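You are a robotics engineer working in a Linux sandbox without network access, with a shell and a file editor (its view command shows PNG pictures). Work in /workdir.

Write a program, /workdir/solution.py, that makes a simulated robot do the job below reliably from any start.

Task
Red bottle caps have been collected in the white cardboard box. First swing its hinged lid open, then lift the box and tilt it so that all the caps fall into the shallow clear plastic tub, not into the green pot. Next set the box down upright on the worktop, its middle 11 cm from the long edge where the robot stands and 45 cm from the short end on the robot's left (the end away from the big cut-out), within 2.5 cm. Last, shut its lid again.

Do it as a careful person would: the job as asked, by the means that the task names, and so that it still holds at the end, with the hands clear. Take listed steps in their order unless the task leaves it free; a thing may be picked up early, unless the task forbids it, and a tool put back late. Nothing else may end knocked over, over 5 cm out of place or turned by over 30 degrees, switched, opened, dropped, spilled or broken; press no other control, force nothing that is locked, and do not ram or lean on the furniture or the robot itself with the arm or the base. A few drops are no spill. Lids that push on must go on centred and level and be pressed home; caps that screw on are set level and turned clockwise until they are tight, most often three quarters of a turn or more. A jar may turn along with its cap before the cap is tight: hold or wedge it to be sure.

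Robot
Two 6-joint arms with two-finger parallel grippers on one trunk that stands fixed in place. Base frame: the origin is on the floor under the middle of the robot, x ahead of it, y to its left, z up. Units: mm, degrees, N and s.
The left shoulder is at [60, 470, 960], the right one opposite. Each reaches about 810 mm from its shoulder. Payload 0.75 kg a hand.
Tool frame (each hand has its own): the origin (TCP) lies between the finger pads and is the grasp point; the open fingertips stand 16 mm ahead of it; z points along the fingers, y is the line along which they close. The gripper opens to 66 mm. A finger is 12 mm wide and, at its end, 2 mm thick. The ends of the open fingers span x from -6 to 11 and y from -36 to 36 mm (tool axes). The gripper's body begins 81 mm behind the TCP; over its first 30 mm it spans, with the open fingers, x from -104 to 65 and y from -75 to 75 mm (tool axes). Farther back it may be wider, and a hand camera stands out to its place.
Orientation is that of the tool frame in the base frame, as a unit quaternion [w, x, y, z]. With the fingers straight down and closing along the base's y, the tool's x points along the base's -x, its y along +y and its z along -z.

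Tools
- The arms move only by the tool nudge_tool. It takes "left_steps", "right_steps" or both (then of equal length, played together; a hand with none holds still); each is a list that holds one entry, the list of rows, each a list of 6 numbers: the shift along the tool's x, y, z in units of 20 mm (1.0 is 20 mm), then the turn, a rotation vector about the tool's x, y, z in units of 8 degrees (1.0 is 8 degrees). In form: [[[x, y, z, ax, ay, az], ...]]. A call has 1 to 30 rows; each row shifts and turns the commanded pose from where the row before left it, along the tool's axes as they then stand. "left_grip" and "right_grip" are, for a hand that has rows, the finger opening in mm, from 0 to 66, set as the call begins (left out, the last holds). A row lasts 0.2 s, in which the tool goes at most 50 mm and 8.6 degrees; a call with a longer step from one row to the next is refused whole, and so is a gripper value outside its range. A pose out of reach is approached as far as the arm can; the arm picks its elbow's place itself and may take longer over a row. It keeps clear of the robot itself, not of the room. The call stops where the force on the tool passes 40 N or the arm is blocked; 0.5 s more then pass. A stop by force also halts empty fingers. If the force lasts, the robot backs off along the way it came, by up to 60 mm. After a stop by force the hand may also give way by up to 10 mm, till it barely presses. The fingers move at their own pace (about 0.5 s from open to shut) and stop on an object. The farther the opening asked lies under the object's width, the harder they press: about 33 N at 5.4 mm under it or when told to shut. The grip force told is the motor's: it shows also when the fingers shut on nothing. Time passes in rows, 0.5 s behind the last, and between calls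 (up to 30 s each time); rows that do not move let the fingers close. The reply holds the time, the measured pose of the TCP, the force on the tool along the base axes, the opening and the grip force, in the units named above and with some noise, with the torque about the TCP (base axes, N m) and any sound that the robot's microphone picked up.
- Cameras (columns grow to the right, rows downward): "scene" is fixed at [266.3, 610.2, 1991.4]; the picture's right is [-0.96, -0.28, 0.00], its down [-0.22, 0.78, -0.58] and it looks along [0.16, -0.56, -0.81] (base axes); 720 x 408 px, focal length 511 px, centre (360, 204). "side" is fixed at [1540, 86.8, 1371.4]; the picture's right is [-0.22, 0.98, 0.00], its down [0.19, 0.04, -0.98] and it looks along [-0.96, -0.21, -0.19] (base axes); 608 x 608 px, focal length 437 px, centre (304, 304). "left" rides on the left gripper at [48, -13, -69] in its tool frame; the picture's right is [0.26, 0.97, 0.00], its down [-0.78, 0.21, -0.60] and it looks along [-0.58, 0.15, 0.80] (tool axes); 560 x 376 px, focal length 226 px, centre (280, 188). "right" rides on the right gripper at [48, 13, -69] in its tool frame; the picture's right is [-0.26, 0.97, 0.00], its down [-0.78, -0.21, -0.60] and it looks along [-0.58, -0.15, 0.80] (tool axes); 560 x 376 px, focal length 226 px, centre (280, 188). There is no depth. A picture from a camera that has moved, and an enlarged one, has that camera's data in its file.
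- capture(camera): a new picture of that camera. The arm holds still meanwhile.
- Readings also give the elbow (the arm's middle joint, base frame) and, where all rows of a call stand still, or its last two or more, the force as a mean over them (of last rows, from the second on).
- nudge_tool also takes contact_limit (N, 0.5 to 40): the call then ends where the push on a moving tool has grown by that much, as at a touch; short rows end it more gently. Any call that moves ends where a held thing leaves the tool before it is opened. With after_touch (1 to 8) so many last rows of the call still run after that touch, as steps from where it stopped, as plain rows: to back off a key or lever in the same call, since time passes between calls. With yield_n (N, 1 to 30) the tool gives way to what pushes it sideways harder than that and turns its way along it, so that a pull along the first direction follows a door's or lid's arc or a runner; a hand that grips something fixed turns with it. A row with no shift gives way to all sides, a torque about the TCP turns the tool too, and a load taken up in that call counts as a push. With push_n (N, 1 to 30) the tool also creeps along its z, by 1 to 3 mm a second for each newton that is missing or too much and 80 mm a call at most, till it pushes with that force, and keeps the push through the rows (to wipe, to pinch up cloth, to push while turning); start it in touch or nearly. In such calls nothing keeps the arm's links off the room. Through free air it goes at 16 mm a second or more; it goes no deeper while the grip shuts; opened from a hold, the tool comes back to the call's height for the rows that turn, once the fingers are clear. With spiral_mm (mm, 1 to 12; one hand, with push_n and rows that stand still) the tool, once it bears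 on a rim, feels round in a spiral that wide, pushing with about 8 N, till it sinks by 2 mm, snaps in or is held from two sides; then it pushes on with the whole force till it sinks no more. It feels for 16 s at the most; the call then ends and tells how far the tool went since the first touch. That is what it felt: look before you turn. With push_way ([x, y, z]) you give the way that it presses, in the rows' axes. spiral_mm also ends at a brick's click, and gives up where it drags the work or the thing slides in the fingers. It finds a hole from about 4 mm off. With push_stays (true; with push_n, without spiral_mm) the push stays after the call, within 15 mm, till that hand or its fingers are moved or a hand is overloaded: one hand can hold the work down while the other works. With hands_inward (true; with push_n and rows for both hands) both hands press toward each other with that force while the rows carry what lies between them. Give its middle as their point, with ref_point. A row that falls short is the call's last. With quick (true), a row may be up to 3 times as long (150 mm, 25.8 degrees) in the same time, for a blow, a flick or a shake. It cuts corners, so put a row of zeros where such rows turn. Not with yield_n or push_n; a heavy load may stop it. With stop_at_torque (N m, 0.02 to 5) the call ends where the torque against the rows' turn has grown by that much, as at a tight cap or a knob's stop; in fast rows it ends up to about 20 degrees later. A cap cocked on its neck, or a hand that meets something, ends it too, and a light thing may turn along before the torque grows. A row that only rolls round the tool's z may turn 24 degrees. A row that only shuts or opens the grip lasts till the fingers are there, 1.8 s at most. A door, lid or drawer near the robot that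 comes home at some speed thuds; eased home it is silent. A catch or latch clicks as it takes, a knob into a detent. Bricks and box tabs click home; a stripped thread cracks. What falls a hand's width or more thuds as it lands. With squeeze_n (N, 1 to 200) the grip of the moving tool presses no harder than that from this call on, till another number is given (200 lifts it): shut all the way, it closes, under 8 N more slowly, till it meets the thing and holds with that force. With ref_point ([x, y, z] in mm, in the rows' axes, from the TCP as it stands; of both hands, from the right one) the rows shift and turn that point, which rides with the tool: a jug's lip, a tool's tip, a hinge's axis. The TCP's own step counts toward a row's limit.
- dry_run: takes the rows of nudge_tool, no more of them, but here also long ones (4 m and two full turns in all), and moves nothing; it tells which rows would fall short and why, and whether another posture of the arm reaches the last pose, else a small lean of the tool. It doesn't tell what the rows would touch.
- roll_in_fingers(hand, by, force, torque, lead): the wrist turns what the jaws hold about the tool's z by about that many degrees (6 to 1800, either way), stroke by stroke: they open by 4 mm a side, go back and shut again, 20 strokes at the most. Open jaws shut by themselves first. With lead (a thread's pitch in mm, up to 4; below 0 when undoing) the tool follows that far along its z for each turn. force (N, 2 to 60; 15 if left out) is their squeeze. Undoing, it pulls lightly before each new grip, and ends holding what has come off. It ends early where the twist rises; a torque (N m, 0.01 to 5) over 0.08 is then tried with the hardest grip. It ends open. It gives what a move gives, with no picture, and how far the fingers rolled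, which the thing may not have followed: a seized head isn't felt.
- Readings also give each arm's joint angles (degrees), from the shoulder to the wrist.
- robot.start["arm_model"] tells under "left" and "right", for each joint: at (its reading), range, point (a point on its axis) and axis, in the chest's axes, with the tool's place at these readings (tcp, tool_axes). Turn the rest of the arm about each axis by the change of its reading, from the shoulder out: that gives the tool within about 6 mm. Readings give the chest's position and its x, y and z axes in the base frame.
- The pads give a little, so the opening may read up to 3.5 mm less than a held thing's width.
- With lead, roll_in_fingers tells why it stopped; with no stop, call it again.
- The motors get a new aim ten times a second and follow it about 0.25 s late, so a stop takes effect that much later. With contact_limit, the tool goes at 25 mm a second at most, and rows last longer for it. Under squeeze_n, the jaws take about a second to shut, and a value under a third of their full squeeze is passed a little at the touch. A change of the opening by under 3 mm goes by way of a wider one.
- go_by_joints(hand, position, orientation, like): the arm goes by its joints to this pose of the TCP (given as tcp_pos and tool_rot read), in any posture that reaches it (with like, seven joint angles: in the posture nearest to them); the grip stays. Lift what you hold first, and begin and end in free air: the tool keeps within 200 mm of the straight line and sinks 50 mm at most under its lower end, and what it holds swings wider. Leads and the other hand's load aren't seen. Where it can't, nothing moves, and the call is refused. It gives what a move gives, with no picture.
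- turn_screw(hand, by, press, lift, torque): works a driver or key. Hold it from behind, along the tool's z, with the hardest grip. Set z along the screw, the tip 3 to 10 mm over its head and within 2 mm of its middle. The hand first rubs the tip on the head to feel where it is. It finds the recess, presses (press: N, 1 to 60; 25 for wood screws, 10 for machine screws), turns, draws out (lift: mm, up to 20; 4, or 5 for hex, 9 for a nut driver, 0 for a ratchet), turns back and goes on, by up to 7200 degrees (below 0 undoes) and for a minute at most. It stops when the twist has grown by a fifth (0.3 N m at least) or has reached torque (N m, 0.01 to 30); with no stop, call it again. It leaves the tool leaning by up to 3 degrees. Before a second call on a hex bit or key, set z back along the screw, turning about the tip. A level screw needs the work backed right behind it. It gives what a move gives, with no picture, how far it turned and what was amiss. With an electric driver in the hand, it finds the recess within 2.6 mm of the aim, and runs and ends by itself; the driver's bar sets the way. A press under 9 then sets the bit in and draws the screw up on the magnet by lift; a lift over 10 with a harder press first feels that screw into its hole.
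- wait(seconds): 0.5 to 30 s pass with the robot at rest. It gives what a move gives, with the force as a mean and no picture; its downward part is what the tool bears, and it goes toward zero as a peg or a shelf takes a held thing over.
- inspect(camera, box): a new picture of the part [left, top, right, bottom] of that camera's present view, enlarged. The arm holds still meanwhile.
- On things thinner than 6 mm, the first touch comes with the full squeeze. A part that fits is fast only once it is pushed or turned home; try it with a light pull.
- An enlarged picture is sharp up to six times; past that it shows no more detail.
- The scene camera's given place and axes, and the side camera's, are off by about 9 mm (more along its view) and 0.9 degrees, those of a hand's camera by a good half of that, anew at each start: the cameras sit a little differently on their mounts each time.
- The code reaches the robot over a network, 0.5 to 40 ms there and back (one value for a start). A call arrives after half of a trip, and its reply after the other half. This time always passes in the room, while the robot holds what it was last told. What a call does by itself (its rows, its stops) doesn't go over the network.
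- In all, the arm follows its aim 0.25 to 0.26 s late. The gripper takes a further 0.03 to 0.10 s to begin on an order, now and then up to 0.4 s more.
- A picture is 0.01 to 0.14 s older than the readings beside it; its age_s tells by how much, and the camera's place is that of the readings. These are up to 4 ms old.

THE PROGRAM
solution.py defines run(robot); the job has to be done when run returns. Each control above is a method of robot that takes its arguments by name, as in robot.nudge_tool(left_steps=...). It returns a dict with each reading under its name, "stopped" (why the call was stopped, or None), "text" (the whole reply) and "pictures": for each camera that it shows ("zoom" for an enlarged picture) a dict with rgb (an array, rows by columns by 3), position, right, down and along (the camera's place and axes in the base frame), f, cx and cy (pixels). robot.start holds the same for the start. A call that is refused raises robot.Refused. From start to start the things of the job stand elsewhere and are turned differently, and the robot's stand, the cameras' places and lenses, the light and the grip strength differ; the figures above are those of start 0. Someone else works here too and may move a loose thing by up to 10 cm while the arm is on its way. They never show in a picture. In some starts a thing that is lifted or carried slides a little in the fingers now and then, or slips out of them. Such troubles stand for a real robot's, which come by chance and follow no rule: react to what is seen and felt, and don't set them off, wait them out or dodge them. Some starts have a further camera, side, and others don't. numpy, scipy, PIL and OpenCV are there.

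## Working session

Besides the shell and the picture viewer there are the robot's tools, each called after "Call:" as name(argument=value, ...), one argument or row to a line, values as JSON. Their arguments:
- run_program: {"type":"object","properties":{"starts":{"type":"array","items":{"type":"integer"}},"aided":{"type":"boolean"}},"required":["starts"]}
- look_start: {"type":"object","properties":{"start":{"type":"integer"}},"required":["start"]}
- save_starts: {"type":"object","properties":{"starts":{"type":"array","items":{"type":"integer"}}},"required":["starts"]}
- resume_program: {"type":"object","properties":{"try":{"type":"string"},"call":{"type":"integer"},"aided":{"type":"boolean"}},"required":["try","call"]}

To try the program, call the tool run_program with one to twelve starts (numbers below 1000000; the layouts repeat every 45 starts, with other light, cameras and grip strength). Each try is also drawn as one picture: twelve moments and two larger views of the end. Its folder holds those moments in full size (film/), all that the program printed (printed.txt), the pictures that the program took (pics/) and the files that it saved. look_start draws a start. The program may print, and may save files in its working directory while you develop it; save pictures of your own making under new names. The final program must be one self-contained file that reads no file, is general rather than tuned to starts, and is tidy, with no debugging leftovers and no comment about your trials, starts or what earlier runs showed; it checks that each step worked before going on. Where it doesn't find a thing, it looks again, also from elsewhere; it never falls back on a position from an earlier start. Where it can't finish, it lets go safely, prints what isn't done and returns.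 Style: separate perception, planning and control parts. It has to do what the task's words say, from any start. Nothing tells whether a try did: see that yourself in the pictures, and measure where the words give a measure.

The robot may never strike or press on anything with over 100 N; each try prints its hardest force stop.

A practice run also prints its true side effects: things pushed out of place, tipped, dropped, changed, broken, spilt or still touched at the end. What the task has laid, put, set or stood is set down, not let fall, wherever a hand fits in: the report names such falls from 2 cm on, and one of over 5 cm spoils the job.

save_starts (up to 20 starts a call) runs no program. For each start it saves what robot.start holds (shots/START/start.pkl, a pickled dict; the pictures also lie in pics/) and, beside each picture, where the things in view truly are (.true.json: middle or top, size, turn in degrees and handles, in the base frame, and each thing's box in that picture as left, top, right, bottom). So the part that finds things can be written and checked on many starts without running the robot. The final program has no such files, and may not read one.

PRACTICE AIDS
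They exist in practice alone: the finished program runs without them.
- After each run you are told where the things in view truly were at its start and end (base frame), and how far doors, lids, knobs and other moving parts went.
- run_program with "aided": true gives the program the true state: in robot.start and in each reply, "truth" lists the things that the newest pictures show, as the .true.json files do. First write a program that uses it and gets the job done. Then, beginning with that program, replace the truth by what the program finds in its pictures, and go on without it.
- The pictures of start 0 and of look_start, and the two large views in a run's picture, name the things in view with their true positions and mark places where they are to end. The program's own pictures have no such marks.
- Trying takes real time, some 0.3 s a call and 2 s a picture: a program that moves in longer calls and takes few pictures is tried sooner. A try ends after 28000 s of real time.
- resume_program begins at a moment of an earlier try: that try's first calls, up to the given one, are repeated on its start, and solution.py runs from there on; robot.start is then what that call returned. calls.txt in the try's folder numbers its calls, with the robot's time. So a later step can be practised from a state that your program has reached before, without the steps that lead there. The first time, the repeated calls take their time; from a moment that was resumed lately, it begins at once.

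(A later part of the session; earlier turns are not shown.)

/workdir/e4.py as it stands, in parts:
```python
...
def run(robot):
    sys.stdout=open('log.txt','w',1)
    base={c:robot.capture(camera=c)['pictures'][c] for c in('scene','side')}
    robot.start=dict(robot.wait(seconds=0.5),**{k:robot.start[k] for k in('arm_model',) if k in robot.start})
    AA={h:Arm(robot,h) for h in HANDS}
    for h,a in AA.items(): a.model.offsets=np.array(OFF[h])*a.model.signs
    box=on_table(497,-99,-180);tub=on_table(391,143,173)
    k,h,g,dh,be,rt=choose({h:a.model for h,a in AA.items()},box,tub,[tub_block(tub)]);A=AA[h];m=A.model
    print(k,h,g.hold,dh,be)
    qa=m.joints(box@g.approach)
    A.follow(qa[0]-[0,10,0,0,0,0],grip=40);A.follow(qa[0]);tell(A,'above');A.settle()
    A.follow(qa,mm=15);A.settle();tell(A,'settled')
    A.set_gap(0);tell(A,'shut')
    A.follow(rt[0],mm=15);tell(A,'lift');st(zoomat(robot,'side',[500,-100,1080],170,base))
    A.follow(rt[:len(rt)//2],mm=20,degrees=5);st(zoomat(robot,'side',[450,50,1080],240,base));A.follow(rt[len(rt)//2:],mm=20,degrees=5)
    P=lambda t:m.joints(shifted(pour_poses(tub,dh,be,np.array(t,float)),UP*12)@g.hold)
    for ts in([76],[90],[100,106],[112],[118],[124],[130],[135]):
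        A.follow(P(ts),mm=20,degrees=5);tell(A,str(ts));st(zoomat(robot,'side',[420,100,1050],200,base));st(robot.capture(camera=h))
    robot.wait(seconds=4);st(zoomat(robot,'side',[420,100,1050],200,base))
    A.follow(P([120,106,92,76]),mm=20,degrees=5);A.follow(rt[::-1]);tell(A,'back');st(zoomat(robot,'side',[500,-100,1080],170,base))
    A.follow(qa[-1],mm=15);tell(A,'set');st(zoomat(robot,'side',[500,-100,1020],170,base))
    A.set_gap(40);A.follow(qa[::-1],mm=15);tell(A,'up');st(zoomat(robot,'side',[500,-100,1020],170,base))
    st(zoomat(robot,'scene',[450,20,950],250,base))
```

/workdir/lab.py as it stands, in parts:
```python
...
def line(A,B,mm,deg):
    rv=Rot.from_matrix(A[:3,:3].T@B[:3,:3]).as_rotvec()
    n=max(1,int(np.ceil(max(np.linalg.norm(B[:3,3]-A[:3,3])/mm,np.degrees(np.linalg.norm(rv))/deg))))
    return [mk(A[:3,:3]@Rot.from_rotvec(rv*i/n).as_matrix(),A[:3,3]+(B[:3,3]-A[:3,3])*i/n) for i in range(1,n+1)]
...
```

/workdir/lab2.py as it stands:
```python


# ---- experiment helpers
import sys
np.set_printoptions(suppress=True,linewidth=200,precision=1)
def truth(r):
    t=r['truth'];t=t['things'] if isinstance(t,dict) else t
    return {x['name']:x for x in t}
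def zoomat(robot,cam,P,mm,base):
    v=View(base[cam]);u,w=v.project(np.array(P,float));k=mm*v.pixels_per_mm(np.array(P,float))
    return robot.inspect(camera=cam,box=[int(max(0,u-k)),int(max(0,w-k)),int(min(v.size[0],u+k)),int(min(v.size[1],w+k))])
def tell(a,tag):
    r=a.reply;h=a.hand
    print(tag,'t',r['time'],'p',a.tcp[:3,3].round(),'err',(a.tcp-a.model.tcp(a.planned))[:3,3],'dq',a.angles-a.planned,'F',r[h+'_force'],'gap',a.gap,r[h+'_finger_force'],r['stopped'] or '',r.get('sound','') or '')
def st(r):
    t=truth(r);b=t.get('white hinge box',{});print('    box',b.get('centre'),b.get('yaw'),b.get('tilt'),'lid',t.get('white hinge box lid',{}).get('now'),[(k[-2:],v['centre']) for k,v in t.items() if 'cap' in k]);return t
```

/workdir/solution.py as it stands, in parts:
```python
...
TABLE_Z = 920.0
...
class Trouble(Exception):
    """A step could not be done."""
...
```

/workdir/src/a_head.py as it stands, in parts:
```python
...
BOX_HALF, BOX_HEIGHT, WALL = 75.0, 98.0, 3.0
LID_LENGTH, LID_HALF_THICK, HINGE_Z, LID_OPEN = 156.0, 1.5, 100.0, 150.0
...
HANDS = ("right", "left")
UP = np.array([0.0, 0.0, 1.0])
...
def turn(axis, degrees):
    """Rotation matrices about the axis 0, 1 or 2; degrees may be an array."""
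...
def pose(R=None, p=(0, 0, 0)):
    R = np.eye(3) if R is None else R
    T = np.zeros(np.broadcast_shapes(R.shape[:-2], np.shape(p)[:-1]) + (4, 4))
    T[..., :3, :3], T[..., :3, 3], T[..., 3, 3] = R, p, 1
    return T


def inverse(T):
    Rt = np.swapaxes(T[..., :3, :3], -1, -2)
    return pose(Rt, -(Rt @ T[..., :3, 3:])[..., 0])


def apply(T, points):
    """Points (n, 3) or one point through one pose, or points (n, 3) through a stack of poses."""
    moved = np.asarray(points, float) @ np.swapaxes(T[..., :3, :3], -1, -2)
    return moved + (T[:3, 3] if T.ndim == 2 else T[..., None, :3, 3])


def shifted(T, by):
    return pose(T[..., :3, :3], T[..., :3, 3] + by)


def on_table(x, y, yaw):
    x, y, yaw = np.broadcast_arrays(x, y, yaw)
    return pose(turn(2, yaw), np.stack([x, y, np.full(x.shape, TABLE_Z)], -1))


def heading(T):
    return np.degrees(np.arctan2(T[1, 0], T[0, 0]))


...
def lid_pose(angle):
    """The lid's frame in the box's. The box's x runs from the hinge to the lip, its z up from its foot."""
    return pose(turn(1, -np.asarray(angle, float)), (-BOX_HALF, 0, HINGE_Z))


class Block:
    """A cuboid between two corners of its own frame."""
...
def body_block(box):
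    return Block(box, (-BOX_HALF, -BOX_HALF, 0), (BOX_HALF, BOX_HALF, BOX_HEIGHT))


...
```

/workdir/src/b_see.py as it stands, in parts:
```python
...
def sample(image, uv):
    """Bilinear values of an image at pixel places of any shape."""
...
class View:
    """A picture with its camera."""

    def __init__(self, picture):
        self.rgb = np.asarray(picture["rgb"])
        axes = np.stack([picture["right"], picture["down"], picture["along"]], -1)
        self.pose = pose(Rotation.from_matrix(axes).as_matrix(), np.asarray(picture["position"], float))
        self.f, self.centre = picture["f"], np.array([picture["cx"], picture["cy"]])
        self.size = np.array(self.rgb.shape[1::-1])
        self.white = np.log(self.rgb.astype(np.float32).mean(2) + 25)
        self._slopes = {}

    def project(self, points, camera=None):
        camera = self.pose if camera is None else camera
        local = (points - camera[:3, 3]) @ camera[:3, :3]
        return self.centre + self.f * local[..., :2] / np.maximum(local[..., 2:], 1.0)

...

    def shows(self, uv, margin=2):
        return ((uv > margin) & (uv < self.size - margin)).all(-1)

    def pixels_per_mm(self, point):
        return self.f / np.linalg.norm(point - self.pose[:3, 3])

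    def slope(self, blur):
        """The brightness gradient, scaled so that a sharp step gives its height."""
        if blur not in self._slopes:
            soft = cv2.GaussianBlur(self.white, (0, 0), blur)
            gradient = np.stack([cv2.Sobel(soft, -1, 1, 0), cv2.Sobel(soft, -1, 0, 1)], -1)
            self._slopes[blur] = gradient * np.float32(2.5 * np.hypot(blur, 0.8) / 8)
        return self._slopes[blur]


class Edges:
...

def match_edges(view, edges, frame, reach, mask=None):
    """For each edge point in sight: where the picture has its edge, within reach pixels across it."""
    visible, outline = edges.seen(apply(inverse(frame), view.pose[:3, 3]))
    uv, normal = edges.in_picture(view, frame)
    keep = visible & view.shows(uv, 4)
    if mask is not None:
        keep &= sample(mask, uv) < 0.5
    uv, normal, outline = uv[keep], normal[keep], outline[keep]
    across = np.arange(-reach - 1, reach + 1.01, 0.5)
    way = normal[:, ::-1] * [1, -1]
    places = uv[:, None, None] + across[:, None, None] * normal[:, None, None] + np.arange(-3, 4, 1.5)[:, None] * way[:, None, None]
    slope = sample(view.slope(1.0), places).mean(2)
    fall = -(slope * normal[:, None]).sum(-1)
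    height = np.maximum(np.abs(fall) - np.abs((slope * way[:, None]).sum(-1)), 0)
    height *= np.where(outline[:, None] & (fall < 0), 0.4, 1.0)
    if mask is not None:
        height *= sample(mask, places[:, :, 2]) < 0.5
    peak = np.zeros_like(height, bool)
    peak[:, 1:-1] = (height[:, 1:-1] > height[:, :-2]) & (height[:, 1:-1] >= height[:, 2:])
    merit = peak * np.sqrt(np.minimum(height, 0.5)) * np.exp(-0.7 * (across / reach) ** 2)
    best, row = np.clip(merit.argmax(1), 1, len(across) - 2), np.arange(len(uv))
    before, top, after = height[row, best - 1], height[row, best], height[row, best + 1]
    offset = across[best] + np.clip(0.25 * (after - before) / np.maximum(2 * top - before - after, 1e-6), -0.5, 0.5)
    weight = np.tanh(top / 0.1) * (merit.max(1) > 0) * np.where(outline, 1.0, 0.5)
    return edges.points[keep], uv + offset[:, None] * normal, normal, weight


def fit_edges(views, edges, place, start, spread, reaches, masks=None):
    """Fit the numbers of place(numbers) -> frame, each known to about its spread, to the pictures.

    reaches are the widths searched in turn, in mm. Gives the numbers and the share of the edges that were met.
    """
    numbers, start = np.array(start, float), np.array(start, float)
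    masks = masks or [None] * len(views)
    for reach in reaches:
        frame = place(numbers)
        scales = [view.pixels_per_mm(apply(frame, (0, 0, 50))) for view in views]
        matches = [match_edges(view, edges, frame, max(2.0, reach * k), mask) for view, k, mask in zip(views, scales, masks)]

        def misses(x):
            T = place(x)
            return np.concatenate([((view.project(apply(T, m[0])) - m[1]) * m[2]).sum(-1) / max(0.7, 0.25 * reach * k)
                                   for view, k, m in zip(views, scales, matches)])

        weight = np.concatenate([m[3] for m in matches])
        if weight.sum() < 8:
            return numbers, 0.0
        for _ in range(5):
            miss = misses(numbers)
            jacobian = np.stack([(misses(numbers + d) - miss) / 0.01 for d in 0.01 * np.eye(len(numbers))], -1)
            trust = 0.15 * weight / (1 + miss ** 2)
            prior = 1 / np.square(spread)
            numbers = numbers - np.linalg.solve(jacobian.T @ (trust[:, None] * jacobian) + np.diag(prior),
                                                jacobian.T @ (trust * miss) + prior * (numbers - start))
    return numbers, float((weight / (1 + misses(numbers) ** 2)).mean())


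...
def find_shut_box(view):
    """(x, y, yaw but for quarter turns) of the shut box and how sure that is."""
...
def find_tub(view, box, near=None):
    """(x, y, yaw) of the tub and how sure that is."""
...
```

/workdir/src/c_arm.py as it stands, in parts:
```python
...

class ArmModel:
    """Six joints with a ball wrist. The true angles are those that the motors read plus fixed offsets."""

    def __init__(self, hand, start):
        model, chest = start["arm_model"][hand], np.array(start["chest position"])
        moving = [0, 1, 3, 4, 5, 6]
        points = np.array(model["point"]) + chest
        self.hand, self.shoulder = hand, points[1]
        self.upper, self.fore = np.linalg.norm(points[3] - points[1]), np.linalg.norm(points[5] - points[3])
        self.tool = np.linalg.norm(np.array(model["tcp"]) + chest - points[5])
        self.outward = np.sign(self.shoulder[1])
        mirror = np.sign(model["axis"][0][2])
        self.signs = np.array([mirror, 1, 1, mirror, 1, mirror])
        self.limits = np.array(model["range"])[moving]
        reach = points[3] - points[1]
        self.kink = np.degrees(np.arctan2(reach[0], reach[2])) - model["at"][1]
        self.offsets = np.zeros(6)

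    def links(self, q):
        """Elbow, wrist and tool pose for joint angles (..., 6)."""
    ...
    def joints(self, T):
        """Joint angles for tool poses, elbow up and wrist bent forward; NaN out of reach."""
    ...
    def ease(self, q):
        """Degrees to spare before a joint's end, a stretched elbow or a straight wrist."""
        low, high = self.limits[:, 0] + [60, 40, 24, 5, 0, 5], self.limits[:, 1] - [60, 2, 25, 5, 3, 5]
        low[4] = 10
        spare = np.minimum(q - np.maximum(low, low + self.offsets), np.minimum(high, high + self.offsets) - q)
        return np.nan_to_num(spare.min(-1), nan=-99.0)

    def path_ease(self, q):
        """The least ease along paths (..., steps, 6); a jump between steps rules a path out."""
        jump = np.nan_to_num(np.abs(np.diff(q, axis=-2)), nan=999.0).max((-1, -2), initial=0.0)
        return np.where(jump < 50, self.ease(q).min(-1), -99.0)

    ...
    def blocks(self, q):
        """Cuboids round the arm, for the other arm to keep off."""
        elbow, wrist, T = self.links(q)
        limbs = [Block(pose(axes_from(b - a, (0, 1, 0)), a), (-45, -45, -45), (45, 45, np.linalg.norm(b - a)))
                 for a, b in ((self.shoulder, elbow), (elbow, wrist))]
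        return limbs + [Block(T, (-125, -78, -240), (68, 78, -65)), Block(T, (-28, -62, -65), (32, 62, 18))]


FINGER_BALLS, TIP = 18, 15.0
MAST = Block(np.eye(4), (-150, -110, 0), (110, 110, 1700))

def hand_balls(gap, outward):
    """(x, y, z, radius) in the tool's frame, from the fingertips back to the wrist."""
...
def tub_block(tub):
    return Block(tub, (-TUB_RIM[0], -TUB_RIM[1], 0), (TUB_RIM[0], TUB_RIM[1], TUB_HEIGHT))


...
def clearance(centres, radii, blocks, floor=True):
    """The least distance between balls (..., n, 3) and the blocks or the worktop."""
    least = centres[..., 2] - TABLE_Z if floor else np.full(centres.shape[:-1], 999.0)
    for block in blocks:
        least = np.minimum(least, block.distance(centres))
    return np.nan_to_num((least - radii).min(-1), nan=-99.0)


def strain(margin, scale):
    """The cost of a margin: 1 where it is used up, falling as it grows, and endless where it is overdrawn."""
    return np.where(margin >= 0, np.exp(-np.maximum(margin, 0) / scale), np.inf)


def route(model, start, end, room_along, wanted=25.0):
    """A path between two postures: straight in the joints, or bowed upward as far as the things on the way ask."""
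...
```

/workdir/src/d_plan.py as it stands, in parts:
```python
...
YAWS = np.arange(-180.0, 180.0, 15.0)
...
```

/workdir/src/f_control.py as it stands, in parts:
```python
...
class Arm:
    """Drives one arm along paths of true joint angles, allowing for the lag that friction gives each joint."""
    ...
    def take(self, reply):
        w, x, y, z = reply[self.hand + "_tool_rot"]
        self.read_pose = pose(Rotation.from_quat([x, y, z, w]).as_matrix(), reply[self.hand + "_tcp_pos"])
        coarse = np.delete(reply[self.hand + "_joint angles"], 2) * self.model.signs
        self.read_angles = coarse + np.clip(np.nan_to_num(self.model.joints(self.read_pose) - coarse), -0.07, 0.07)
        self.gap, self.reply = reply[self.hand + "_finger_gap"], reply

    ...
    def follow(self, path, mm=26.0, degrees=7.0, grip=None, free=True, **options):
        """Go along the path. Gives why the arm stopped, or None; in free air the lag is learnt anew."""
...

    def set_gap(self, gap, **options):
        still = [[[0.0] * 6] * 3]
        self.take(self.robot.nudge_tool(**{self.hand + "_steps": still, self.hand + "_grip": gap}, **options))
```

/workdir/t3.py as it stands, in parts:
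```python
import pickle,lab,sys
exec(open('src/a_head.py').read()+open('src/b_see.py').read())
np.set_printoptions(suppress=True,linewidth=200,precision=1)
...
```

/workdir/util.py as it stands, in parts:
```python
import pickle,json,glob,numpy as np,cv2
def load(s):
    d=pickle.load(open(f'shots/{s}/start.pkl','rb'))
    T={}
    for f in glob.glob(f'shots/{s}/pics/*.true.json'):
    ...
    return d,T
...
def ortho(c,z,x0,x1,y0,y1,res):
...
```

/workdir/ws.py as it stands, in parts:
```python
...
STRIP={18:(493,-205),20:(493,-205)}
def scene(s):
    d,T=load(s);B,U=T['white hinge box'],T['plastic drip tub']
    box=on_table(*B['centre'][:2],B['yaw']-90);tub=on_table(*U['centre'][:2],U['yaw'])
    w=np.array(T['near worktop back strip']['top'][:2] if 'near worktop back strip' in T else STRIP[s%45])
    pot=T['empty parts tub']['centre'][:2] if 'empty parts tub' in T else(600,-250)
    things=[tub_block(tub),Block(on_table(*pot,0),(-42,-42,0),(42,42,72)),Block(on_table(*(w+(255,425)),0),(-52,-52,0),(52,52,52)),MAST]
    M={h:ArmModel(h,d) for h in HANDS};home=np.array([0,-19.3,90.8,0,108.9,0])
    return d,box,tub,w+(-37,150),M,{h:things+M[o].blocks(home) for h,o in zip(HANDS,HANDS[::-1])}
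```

```bash
cd /workdir && cat > src/e_lid.py <<'EOF'


# ---------------------------------------------------------------- planning: swinging the lid with the shut fingertips

Stroke = collections.namedtuple("Stroke", "cost model poses")
WAY_IN = 3


def finger_hull():
    """Points along the edges of the shut fingers, from the middle of their tip."""
    back = np.array([0.0, 2, 4, 6, 9, 12, 16, 20, 25, 30, 37, 45, 55])
    return np.array([(sx * (6 + 0.27 * k), sy * (2 + 0.33 * k), -k) for k in back for sx in (-1, 1) for sy in (-1, 1)])


def tool_at_tip(R, tip):
    return pose(R, tip - R @ (2.5, 0, TIP))


def pointing(azimuth, dip):
    """Tool axes for fingers that point this way and dip so far, the hand camera below them."""
    return turn(2, azimuth) @ turn(1, 90 + np.asarray(dip, float))


def lid_stroke(start, end, azimuth, dips, across, radius):
    """Tool poses in the box's frame that come up to the lid, take it from one angle to the other and leave it."""
    hull, way = finger_hull(), np.sign(end - start)
    angles = np.unique(np.clip([0, 5, 11, 20, 30, 42, 55, 70, 85, 100, 115, 130, 140, 150], *sorted((start, end))))[::int(way)]
    R = pointing(azimuth, np.interp(angles, (0, LID_OPEN), dips[::int(way)]))
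    lids, under_lip = lid_pose(angles), way > 0 and start < 8
    radii = np.full(len(angles), float(radius))
    if under_lip:
        beside = hull @ R[0].T + (0, across, 0)
        at_wall = 2 * BOX_HALF - beside[np.abs(beside[:, 1]) < BOX_HALF + 1, 0].min() - 4
        from_side = abs(R[0, 1, 2]) > 0.75
        radii = np.interp(angles, (0, 8, 35) if from_side else (0, 42, 95), (at_wall, at_wall - (1 if from_side else 6), radius))
    tips = np.stack([radii, np.full(len(angles), across), np.zeros(len(angles))], -1)
    local = hull @ np.swapaxes(np.swapaxes(lids[:, :3, :3], -1, -2) @ R, -1, -2) + tips[:, None]
    ahead = np.where((local[..., 0] < LID_LENGTH) & (np.abs(local[..., 1]) < BOX_HALF), way * local[..., 2], -np.inf)
    push = way * lids[:, :3, 2]
    if ahead.max(1).min() < -99 or hull[ahead.argmax(1), 2].min() < -40 or (push * R[:, :, 2]).sum(-1).min() < -0.56:
        return None
    tips[:, 2] = -way * (ahead.max(1) + LID_HALF_THICK)
    arc = tool_at_tip(R, (lids[:, :3, :3] @ tips[..., None])[..., 0] + lids[:, :3, 3])
    ready = shifted(arc[0], -(12 if under_lip else 20) * push[0])
    near = shifted(ready, (20, 0, 0) if under_lip else -35 * R[0, :, 2])
    far = shifted(near, 25 * UP - 45 * R[0, :, 2])
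    off = shifted(arc[-1], -25 * push[-1])
    poses = np.array([far, near, ready, *arc, off, shifted(off, 30 * UP - 45 * R[-1, :, 2])])
    return poses, np.concatenate([[start] * WAY_IN, angles, [end] * 2])


@functools.cache
def lid_strokes(outward, start, end):
    """The strokes in which only the fingers come near the box, and the cost of each."""
    balls, strokes, costs = hand_balls(0.0, outward), [], []
    rest = balls[:, 2] < -50
    for azimuth, dips, across, radius in itertools.product(range(0, 360, 15), ((15, 15), (15, 35), (25, 25), (25, 45), (32, 55)),
                                                           (-52, -26, 0, 26, 52), (125, 95)):
        stroke = lid_stroke(start, end, azimuth, dips, across, radius)
        if stroke is None:
            continue
        poses, angles = stroke
        centres, on_lid = apply(poses, balls[:, :3]), apply(inverse(lid_pose(angles)) @ poses, balls[:, :3])
        lid = [Block(np.eye(4), (0, -BOX_HALF, -LID_HALF_THICK), (LID_LENGTH, BOX_HALF, LID_HALF_THICK))]
        body = [body_block(np.eye(4))]
        room = min(clearance(centres[:, rest], balls[rest, 3], body, False).min(),
                   clearance(on_lid[:, rest], balls[rest, 3], lid, False).min(),
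                   clearance(centres[[0, 1, -1]], balls[:, 3], body, False).min(),
                   clearance(on_lid[[0, 1, -1]], balls[:, 3], lid, False).min())
        fingers = clearance(centres, balls[:, 3], body, False)
        if room > 5 and fingers.min() > -9:
            slant = abs(poses[WAY_IN, 1, 2]) if start < 8 else 0.0
            strokes.append(poses)
            costs.append(strain(room - 5, 5) + slant ** 4 + 0.002 * (125 - radius + abs(across)))
    return np.array(strokes), np.array(costs)


def plan_stroke(models, box, start, end, blocks):
    """The best stroke of either arm for a box that stands here."""
    best = Stroke(np.inf, None, None)
    for model in models:
        strokes, cost = lid_strokes(model.outward, start, end)
        cost = cost + strain(model.path_ease(model.joints(box @ strokes)), 6)
        able = np.argsort(cost)[:min(40, np.isfinite(cost).sum())]
        if len(able):
            cost = cost[able] + strain(clearance(*model.balls(model.joints(box @ strokes[able]), 0.0), blocks[model.hand]).min(-1) - 8, 10)
            best = min(best, Stroke(cost.min(), model, box @ strokes[able[cost.argmin()]]), key=lambda s: s.cost)
    return best
EOF
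cat > t11.py <<'EOF'
from ws import *
t0=time.time()
for a,b in((0,140),(150,0)): print(len(lid_strokes(1.0,a,b)[0]),time.time()-t0)
for s in range(45):
    d,box,tub,goal,M,BL=scene(s);out=[];t0=time.time()
    for h in HANDS:
        S=plan_stroke([M[h]],box,0,140,BL)
        if S.model:
            z=(inverse(box)@S.poses[3])[:3];out.append(f'{h[0]} {S.cost:.2f} az {np.degrees(np.arctan2(z[1,2],-z[0,2])):.0f} el {np.degrees(np.arcsin(-z[2,2])):.0f} y {z[1,3]+15*z[1,2]:.0f}'.ljust(30))
        else: out.append(' '*30)
    c=[plan_stroke(M.values(),on_table(*goal,y),150,0,BL).cost for y in YAWS]
    print(f'{s:2} {heading(box):5.0f}',*out,''.join('-' if not np.isfinite(x) else str(min(9,int(x*5))) for x in c),round(time.time()-t0))
EOF
python3 t11.py
```

```text
394 0.3105943202972412
141 0.5324313640594482
 0    91 r 1.42 az -105 el 25 y 51      l 0.97 az -30 el 15 y 52       210000001210001210000001 1
 1  -180 r 0.17 az -15 el 25 y 26       l 1.35 az 45 el 15 y -52       0000014--211211100000000 1
 2  -180 r 0.16 az -15 el 25 y -0       l 2.23 az 75 el 15 y -51       0000014--211211100000000 1
 3  -180 r 0.39 az -30 el 15 y 52       l 0.83 az 45 el 25 y 1         1100014--211211100000000 1
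 4  -180 r 0.20 az -30 el 25 y -1       l 0.85 az 30 el 25 y -51       000000001100000000000000 1
 5  -180 r 0.18 az 0 el 25 y 0                                         0011----42--356410000000 0
 6  -180 r 0.47 az -30 el 25 y 51       l 0.84 az 30 el 15 y -52       1100014--111211100000000 1
 7  -180 r 0.34 az -30 el 15 y 26       l 0.67 az 45 el 25 y -51       1000014--211211100000000 1
 8   -90 r 0.80 az 30 el 15 y -52       l 1.32 az 105 el 25 y -51      000000000000000000000001 1
 9  -180 r 0.18 az 0 el 25 y 0                                         0011----42--356410000000 0
10    90                                                               00111----312111100000000 1
11  -180 r 0.20 az -30 el 25 y -1       l 0.91 az 45 el 25 y -51       22111----311111100000001 0
12     0 r 1.12 az 90 el 25 y -51       l 1.69 az -105 el 15 y 51      0000014--111211100000000 1
13    90 r 1.19 az -90 el 25 y 51                                      110000114200000000000000 1
14   -91 r 0.18 az 15 el 25 y 0                                        000000229200100000000000 1
15  -180 r 0.19 az -30 el 25 y -1       l 0.62 az 30 el 25 y -51       22111----311111100000001 0
16  -180 r 0.66 az -45 el 25 y 51       l 0.33 az 30 el 15 y -26       000000000000100000000000 1
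17  -180 r 0.16 az 0 el 25 y 0                                         0011----42--356410000000 0
18    -1 r 2.00 az 105 el 25 y -51                                     100000114200000000000000 1
19  -180 r 0.18 az -15 el 25 y 26       l 1.02 az 45 el 15 y -26       00000032-201100000000000 1
20  -180 r 0.11 az -15 el 25 y -0                                      110000114200000000000000 1
21  -179 r 0.91 az -30 el 15 y 52       l 0.18 az 15 el 25 y -26       100000000000000000000011 1
22  -180 r 0.54 az -30 el 25 y 51       l 0.19 az 30 el 25 y 1         000000000000000000000000 1
23  -180 r 0.26 az -30 el 25 y -1       l 0.85 az 45 el 25 y -51       000000000000100000000000 1
24   179                                                               1000014--211211100000000 1
25  -180 r 0.16 az 0 el 25 y 0                                         0011----42--356410000000 0
26  -180 r 0.68 az -45 el 25 y 51       l 0.40 az 30 el 15 y -26       1100014--211211100000000 1
27  -180 r 0.48 az -30 el 25 y 51       l 0.23 az 30 el 25 y 1         100000001100000000000001 1
28    90 r 0.86 az -75 el 32 y 51                                      3--331011000000000000012 0
29  -180 r 0.16 az 0 el 25 y 0                                         0011----42--356410000000 0
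30  -180                                l 0.11 az 15 el 25 y 0         100000000000000000000011 1
31  -180 r 0.22 az -30 el 25 y -1       l 1.38 az 45 el 25 y -51       1112----42--356410000001 0
32     0 r 1.02 az 75 el 25 y -51                                      000000000000100000000000 1
33  -180 r 0.17 az -15 el 25 y 26       l 1.25 az 45 el 15 y -52       11111----311111100000001 0
34    90 r 1.46 az -105 el 25 y 51                                     0000014--211211100000000 1
35   179 r 0.19 az -30 el 32 y -1                                      0000014--211211100000000 1
36  -180 r 0.20 az -15 el 25 y 26       l 1.04 az 45 el 15 y -26       21111----311111100000001 0
37  -180 r 0.13 az -15 el 25 y -0                                      0000014--111211100000000 0
38  -180 r 0.21 az -15 el 25 y -0                                      100000114200000000000000 1
39   179 r 0.18 az -15 el 25 y -0       l 1.16 az 45 el 15 y -52       110000114200000000000000 1
40  -180 r 0.21 az -30 el 25 y -1       l 0.49 az 30 el 25 y -51       22111----311111100000001 0
41  -180 r 0.21 az -30 el 25 y -1       l 0.49 az 30 el 25 y -51       22111----311111100000001 0
42     0 r 1.21 az 90 el 25 y -51       l 1.41 az -105 el 25 y 51      00000022-200000000000001 1
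43     0 r 1.64 az 105 el 15 y -51                                     100000000000000241000011 1
44  -180 r 0.10 az 0 el 25 y 0                                         0011----42--356410000000 0
```

```bash
cd /workdir && python3 - <<'EOF'
s=open('src/e_lid.py').read()
s=s.replace(".min() < -0.56:",".min() < -0.78:")
s=s.replace("((15, 15), (15, 35), (25, 25), (25, 45), (32, 55))","((15, 25), (25, 25), (25, 45), (35, 35), (45, 45), (35, 60))")
s=s.replace("slant = abs(poses[WAY_IN, 1, 2]) if start < 8 else 0.0","x, y, z = poses[WAY_IN, :3, 2]\n            slant = (np.degrees(np.arctan2(abs(y), -x)) / 90) ** 3 if start < 8 else 0.0")
s=s.replace("slant ** 4 + 0.002","slant + 3 * max(0.0, -z - 0.45) ** 1.5 + 0.002")
open('src/e_lid.py','w').write(s)
s=open('src/c_arm.py').read()
s=s.replace("(-150, -110, 0), (110, 110, 1700)","(-150, -70, 0), (60, 70, 1700)")
open('src/c_arm.py','w').write(s)
EOF
python3 t11.py | awk '$1==0||$1==8||$1==10||$1==12||$1==13||$1==18||$1==24||$1==28||$1==32||$1==34||$1==42||$1==43||$1==26||$1==6||$1==3||$1==1'
```

```text
 0    91 r 2.31 az -105 el 15 y 51                                     220000001110001110000002 1
 1  -180 r 0.11 az -15 el 25 y -0                                      00001124-201111110000001 1
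 3  -180 r 0.17 az -30 el 25 y -1       l 0.23 az 30 el 25 y -25       11001124-201111110000001 1
 6  -180 r 0.17 az -30 el 25 y -1       l 0.22 az 30 el 25 y 1         11001124-201111110000001 1
 8   -90                                l 1.84 az 90 el 15 y -51       000000000000000000000001 1
10    90                                                               011111311012111100000000 1
12     0 r 1.45 az 90 el 25 y -51       l 2.55 az -105 el 15 y 51      00001124-201111110000001 1
13    90 r 1.52 az -90 el 25 y 51                                      110000012110000000000000 1
18    -1 r 3.00 az 105 el 25 y -51                                     110000012110000000000000 1
24   179 r 0.20 az -30 el 25 y -1       l 0.30 az 30 el 25 y -51       10001124-201111110000011 1
26  -180 r 0.27 az -30 el 25 y 51       l 0.19 az 30 el 25 y 1         11001124-201111110000000 1
28    90 r 0.95 az -75 el 25 y 51                                      4--231000000000000000013 0
32     0 r 0.95 az 75 el 25 y -51       l 1.79 az -60 el 45 y 50       000000000000000000000000 1
34    90 r 1.07 az -75 el 25 y 51                                      00001124-201111110000001 1
42     0 r 1.54 az 90 el 25 y -51       l 2.41 az -105 el 25 y 51      000000118200000000000001 1
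43     0 r 2.47 az 105 el 15 y -51                                     100000000000000110000011 1
```

```bash
cd /workdir
cat > t12.py <<'EOF'
from ws import *
from util import ortho
rows=[]
for s in map(int,sys.argv[1:]):
    d,T=load(s);w=np.array(T['near worktop back strip']['top'][:2] if 'near worktop back strip' in T else STRIP[s%45]);r=[]
    for c in('scene','left','right','side'):
        im=ortho(d['pictures'][c],920,100,800,-600,750,3.0)[...,::-1].copy()
        x,y=w+(-130,595);u,v=int((750-y)/3),int((800-x)/3)
        cv2.line(im,(u,v),(u,v+25),(0,255,0));cv2.line(im,(u,v),(u-25,v),(0,255,0));cv2.putText(im,f'{s} {c}',(2,14),0,.5,(0,255,255),1);r.append(im)
    rows.append(np.hstack(r))
cv2.imwrite('v/a.png',np.vstack(rows))
EOF
python3 t12.py 0 1 5 16 28
```

```text
(no output)
```

View /workdir/v/a.png

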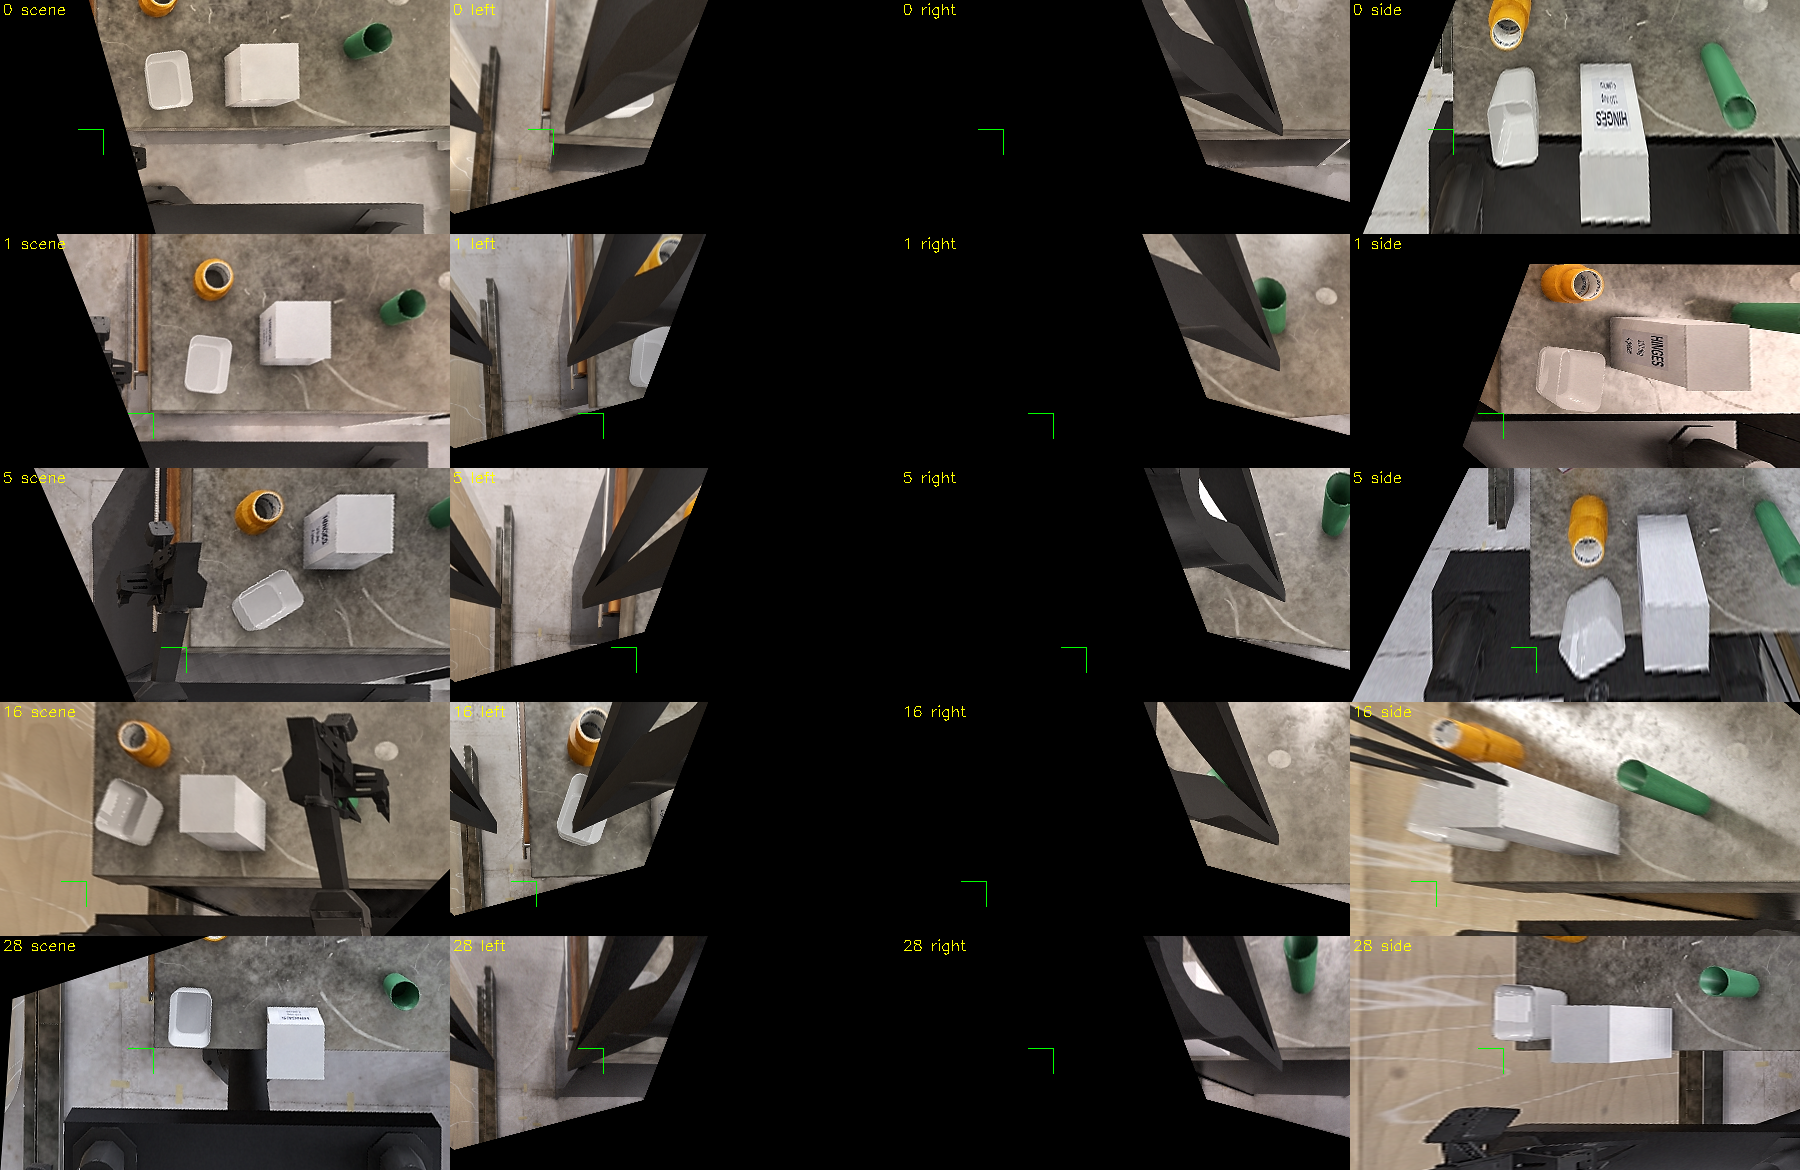

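```bash
cd /workdir && python3 - <<'EOF'
s=open('src/b_see.py').read()
s=s.replace('''    """A picture with its camera."""

    def __init__(self, picture):
        self.rgb = np.asarray(picture["rgb"])
        axes = np.stack([picture["right"], picture["down"], picture["along"]], -1)
        self.pose = pose(Rotation.from_matrix(axes).as_matrix(), np.asarray(picture["position"], float))
''','''    """A picture with its camera's pose, as given and as corrected, and a mask of what the arms hide."""

    def __init__(self, picture, camera=None, read_angles=None):
        self.rgb, self.camera, self.read_angles = np.asarray(picture["rgb"]), camera, read_angles
        axes = np.stack([picture["right"], picture["down"], picture["along"]], -1)
        self.pose = self.given = pose(Rotation.from_matrix(axes).as_matrix(), np.asarray(picture["position"], float))
        self.mask = np.zeros(self.rgb.shape[:2], np.float32)
''')
s=s.replace('''    def shows(self, uv, margin=2):
        return ((uv > margin) & (uv < self.size - margin)).all(-1)
''','''    def shows(self, uv, margin=2):
        return ((uv > margin) & (uv < self.size - margin)).all(-1) & (sample(self.mask, uv) < 0.5)

    def hide_hull(self, points):
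        """Mask the hull of these points."""
        if ((points - self.pose[:3, 3]) @ self.pose[:3, 2]).min() > 0:
            cv2.fillConvexPoly(self.mask, cv2.convexHull(np.clip(self.project(points), -9000, 9000).astype(np.int32)), 1.0)

    def hide_balls(self, centres, radii):
        for centre, radius in zip(centres, radii):
            depth = (centre - self.pose[:3, 3]) @ self.pose[:3, 2]
            if depth > 2 * radius:
                place = np.clip(self.project(centre), -9000, 9000).astype(int)
                cv2.circle(self.mask, tuple(place.tolist()), int(self.f * radius / depth) + 1, 1.0, -1)
''')
s=s.replace("def match_edges(view, edges, frame, reach, mask=None):","def match_edges(view, edges, frame, reach):")
s=s.replace('''    if mask is not None:
        keep &= sample(mask, uv) < 0.5
''','')
s=s.replace('''    if mask is not None:
        height *= sample(mask, places[:, :, 2]) < 0.5
''','''    height *= view.shows(places[:, :, 2])
''')
s=s.replace("def fit_edges(views, edges, place, start, spread, reaches, masks=None):","def fit_edges(views, edges, place, start, spread, reaches):")
s=s.replace("    masks = masks or [None] * len(views)\n","")
s=s.replace("max(2.0, reach * k), mask) for view, k, mask in zip(views, scales, masks)]","max(2.0, reach * k)) for view, k in zip(views, scales)]")
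open('src/b_see.py','w').write(s)

s=open('src/c_arm.py').read()
s=s.replace('''        self.offsets = np.zeros(6)
''','''        self.offsets = np.zeros(6)
        self.camera = inverse(read_pose(start, hand)) @ View(start["pictures"][hand]).given
''')
s=s.replace('''class ArmModel:''','''def read_pose(reply, hand):
    w, x, y, z = reply[hand + "_tool_rot"]
    return pose(Rotation.from_quat([x, y, z, w]).as_matrix(), reply[hand + "_tcp_pos"])


class ArmModel:''')
s+='''

def viewpoints(model, target, blocks, distances=(270, 340, 420), rises=(40, 55, 70, 85)):
    """Postures from which the hand's camera has the target just above the fingertips, and the camera's places."""
    distance, rise, around, roll = np.array(list(itertools.product(distances, rises, range(0, 360, 30), range(0, 360, 30))), float).T
    R = turn(2, around) @ turn(1, 90 + rise) @ turn(2, roll)
    eyes = target - distance[:, None] * R[..., 2]
    q = model.joints(pose(R @ turn(0, -15), eyes) @ inverse(model.camera))
    able = np.flatnonzero((model.ease(q) > 10) & (q[:, 1] > -30))
    centres, radii = model.balls(q[able], 66.0)
    able = able[(clearance(centres, radii, blocks) > 60) & ((centres[:, :-12, 2] - radii[:-12]).min(-1) > TABLE_Z + 150)]
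    return q[able], eyes[able]


def spread_out(q, start, count):
    """So many of these postures, as unlike each other as can be, in an order that is short to go through."""
    scaled, chosen, tour = q * (2, 2, 2, 1, 1.5, 0.6), [], [start]
    apart = -np.abs(q - start).sum(-1)
    for _ in range(min(count, len(q))):
        chosen.append(int(apart.argmax()))
        apart = np.min([np.linalg.norm(scaled - scaled[i], axis=1) for i in chosen], axis=0)
    while chosen:
        tour.append(q[chosen.pop(int(np.abs(q[chosen] - tour[-1]).max(-1).argmin()))])
    return tour[1:]
'''
open('src/c_arm.py','w').write(s)
s=open('src/f_control.py').read()
s=s.replace('''        w, x, y, z = reply[self.hand + "_tool_rot"]
        self.read_pose = pose(Rotation.from_quat([x, y, z, w]).as_matrix(), reply[self.hand + "_tcp_pos"])
''','''        self.read_pose = read_pose(reply, self.hand)
''')
s=s.replace('''    def set_gap(''','''    def go(self, goal, blocks, **options):
        """Take the empty hand through free air to a posture."""
        def room(q):
            return clearance(*self.model.balls(q, self.gap), blocks)
        path = route(self.model, self.planned, goal, room)
        if path is None and np.abs(goal - self.home).max() > 15:
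            legs = [route(self.model, a, b, room) for a, b in ((self.planned, self.home), (self.home, goal))]
            path = None if any(leg is None for leg in legs) else np.concatenate(legs)
        if path is None:
            raise Trouble(f"the {self.hand} arm has no free way")
        if self.follow(path, mm=34, degrees=7.5, **options):
            raise Trouble(f"the {self.hand} arm was stopped on its way")

    def set_gap(''')
open('src/f_control.py','w').write(s)
EOF
cat > e5.py <<'EOF'
import pickle
def run(robot):
    sys.stdout=open('log.txt','w',1)
    arms={h:Arm(robot,h) for h in HANDS};T=truth(robot.start);base=robot.start['pictures']
    v=View(base['scene']);n,sure=find_shut_box(v);box=on_table(*n);t,s2=find_tub(v,box);tub=on_table(*t);print(n,sure,t,s2)
    D={'start':dict(robot.start),'truth':T,'box':n,'tub':t,'shots':[]}
    def keep(r,cam,kind,q=None):
        p=r['pictures'].get('zoom') or r['pictures'][cam];D['shots'].append((cam,kind,p,q,truth(r),{h:a.read_angles for h,a in arms.items()}))
    for cam in('scene','side'):
        if cam in base:
            keep(zoomat(robot,cam,apply(box,(0,0,50)),190,base),cam,'box');keep(zoomat(robot,cam,apply(tub,(0,0,25)),160,base),cam,'tub')
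    for h,o in zip(HANDS,HANDS[::-1]):
        a=arms[h];BL=[body_block(box),tub_block(tub),MAST]+arms[o].model.blocks(arms[o].angles)
        q,e=viewpoints(a.model,apply(box,(0,0,50)),BL);q2,e2=viewpoints(a.model,apply(tub,(0,0,25)),BL);print(h,len(q),len(q2))
        tour=spread_out(q,a.planned,6)
        if h=='left': tour+=spread_out(q2,tour[-1] if tour else a.planned,3)
        for w in tour:
            try: a.go(w,BL)
            except Trouble as x: print(x);continue
            tell(a,str(w.round()));keep(robot.capture(camera=h),h,'hand',a.read_angles)
        a.go(a.home,BL)
    keep(zoomat(robot,'scene',apply(box,(0,0,50)),190,base),'scene','end')
    pickle.dump(D,open('data.pkl','wb'))
EOF
cat src/[a-f]_*.py lab2.py e5.py > solution.py; cat > t13.py <<'EOF'
from ws import *
for s in range(0,45,4):
    d,box,tub,goal,M,BL=scene(s);home=np.array([0,-19.3,90.8,0,108.9,0]);out=[]
    for h in HANDS:
        m=M[h];B=BL[h]+[body_block(box)];q,e=viewpoints(m,apply(box,(0,0,50)),B);t=[home]+spread_out(q,home,6)+[home]
        out.append((len(q),[route(m,a,b,lambda q:clearance(*m.balls(q,66),B)) is not None for a,b in zip(t,t[1:])].count(False)))
    print(s,out)
print(np.array(t))
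EOF
python3 t13.py
```

```text
0 [(102, 0), (100, 0)]
4 [(197, 0), (91, 0)]
8 [(94, 0), (120, 0)]
12 [(199, 0), (79, 0)]
16 [(123, 0), (193, 0)]
20 [(214, 0), (40, 0)]
24 [(190, 0), (139, 0)]
28 [(187, 0), (53, 0)]
32 [(111, 0), (241, 0)]
36 [(211, 0), (78, 0)]
40 [(156, 0), (107, 0)]
44 [(239, 0), (22, 0)]
[[   0.   -19.3   90.8    0.   108.9    0. ]
 [ -39.    18.    56.8  -39.9   69.   -41.8]
 [ -42.9    2.8   89.7  -54.6   33.1  -80.5]
 [ -53.1   37.3   41.4   -8.1   45.2 -155.7]
 [ -71.7    9.    76.6   31.2   37.3 -152.5]
 [ -62.7    4.    83.1   35.8   37.8  105.6]
 [ -36.4   22.3   50.1  -24.2   59.8  151.2]
 [   0.   -19.3   90.8    0.   108.9    0. ]]
```

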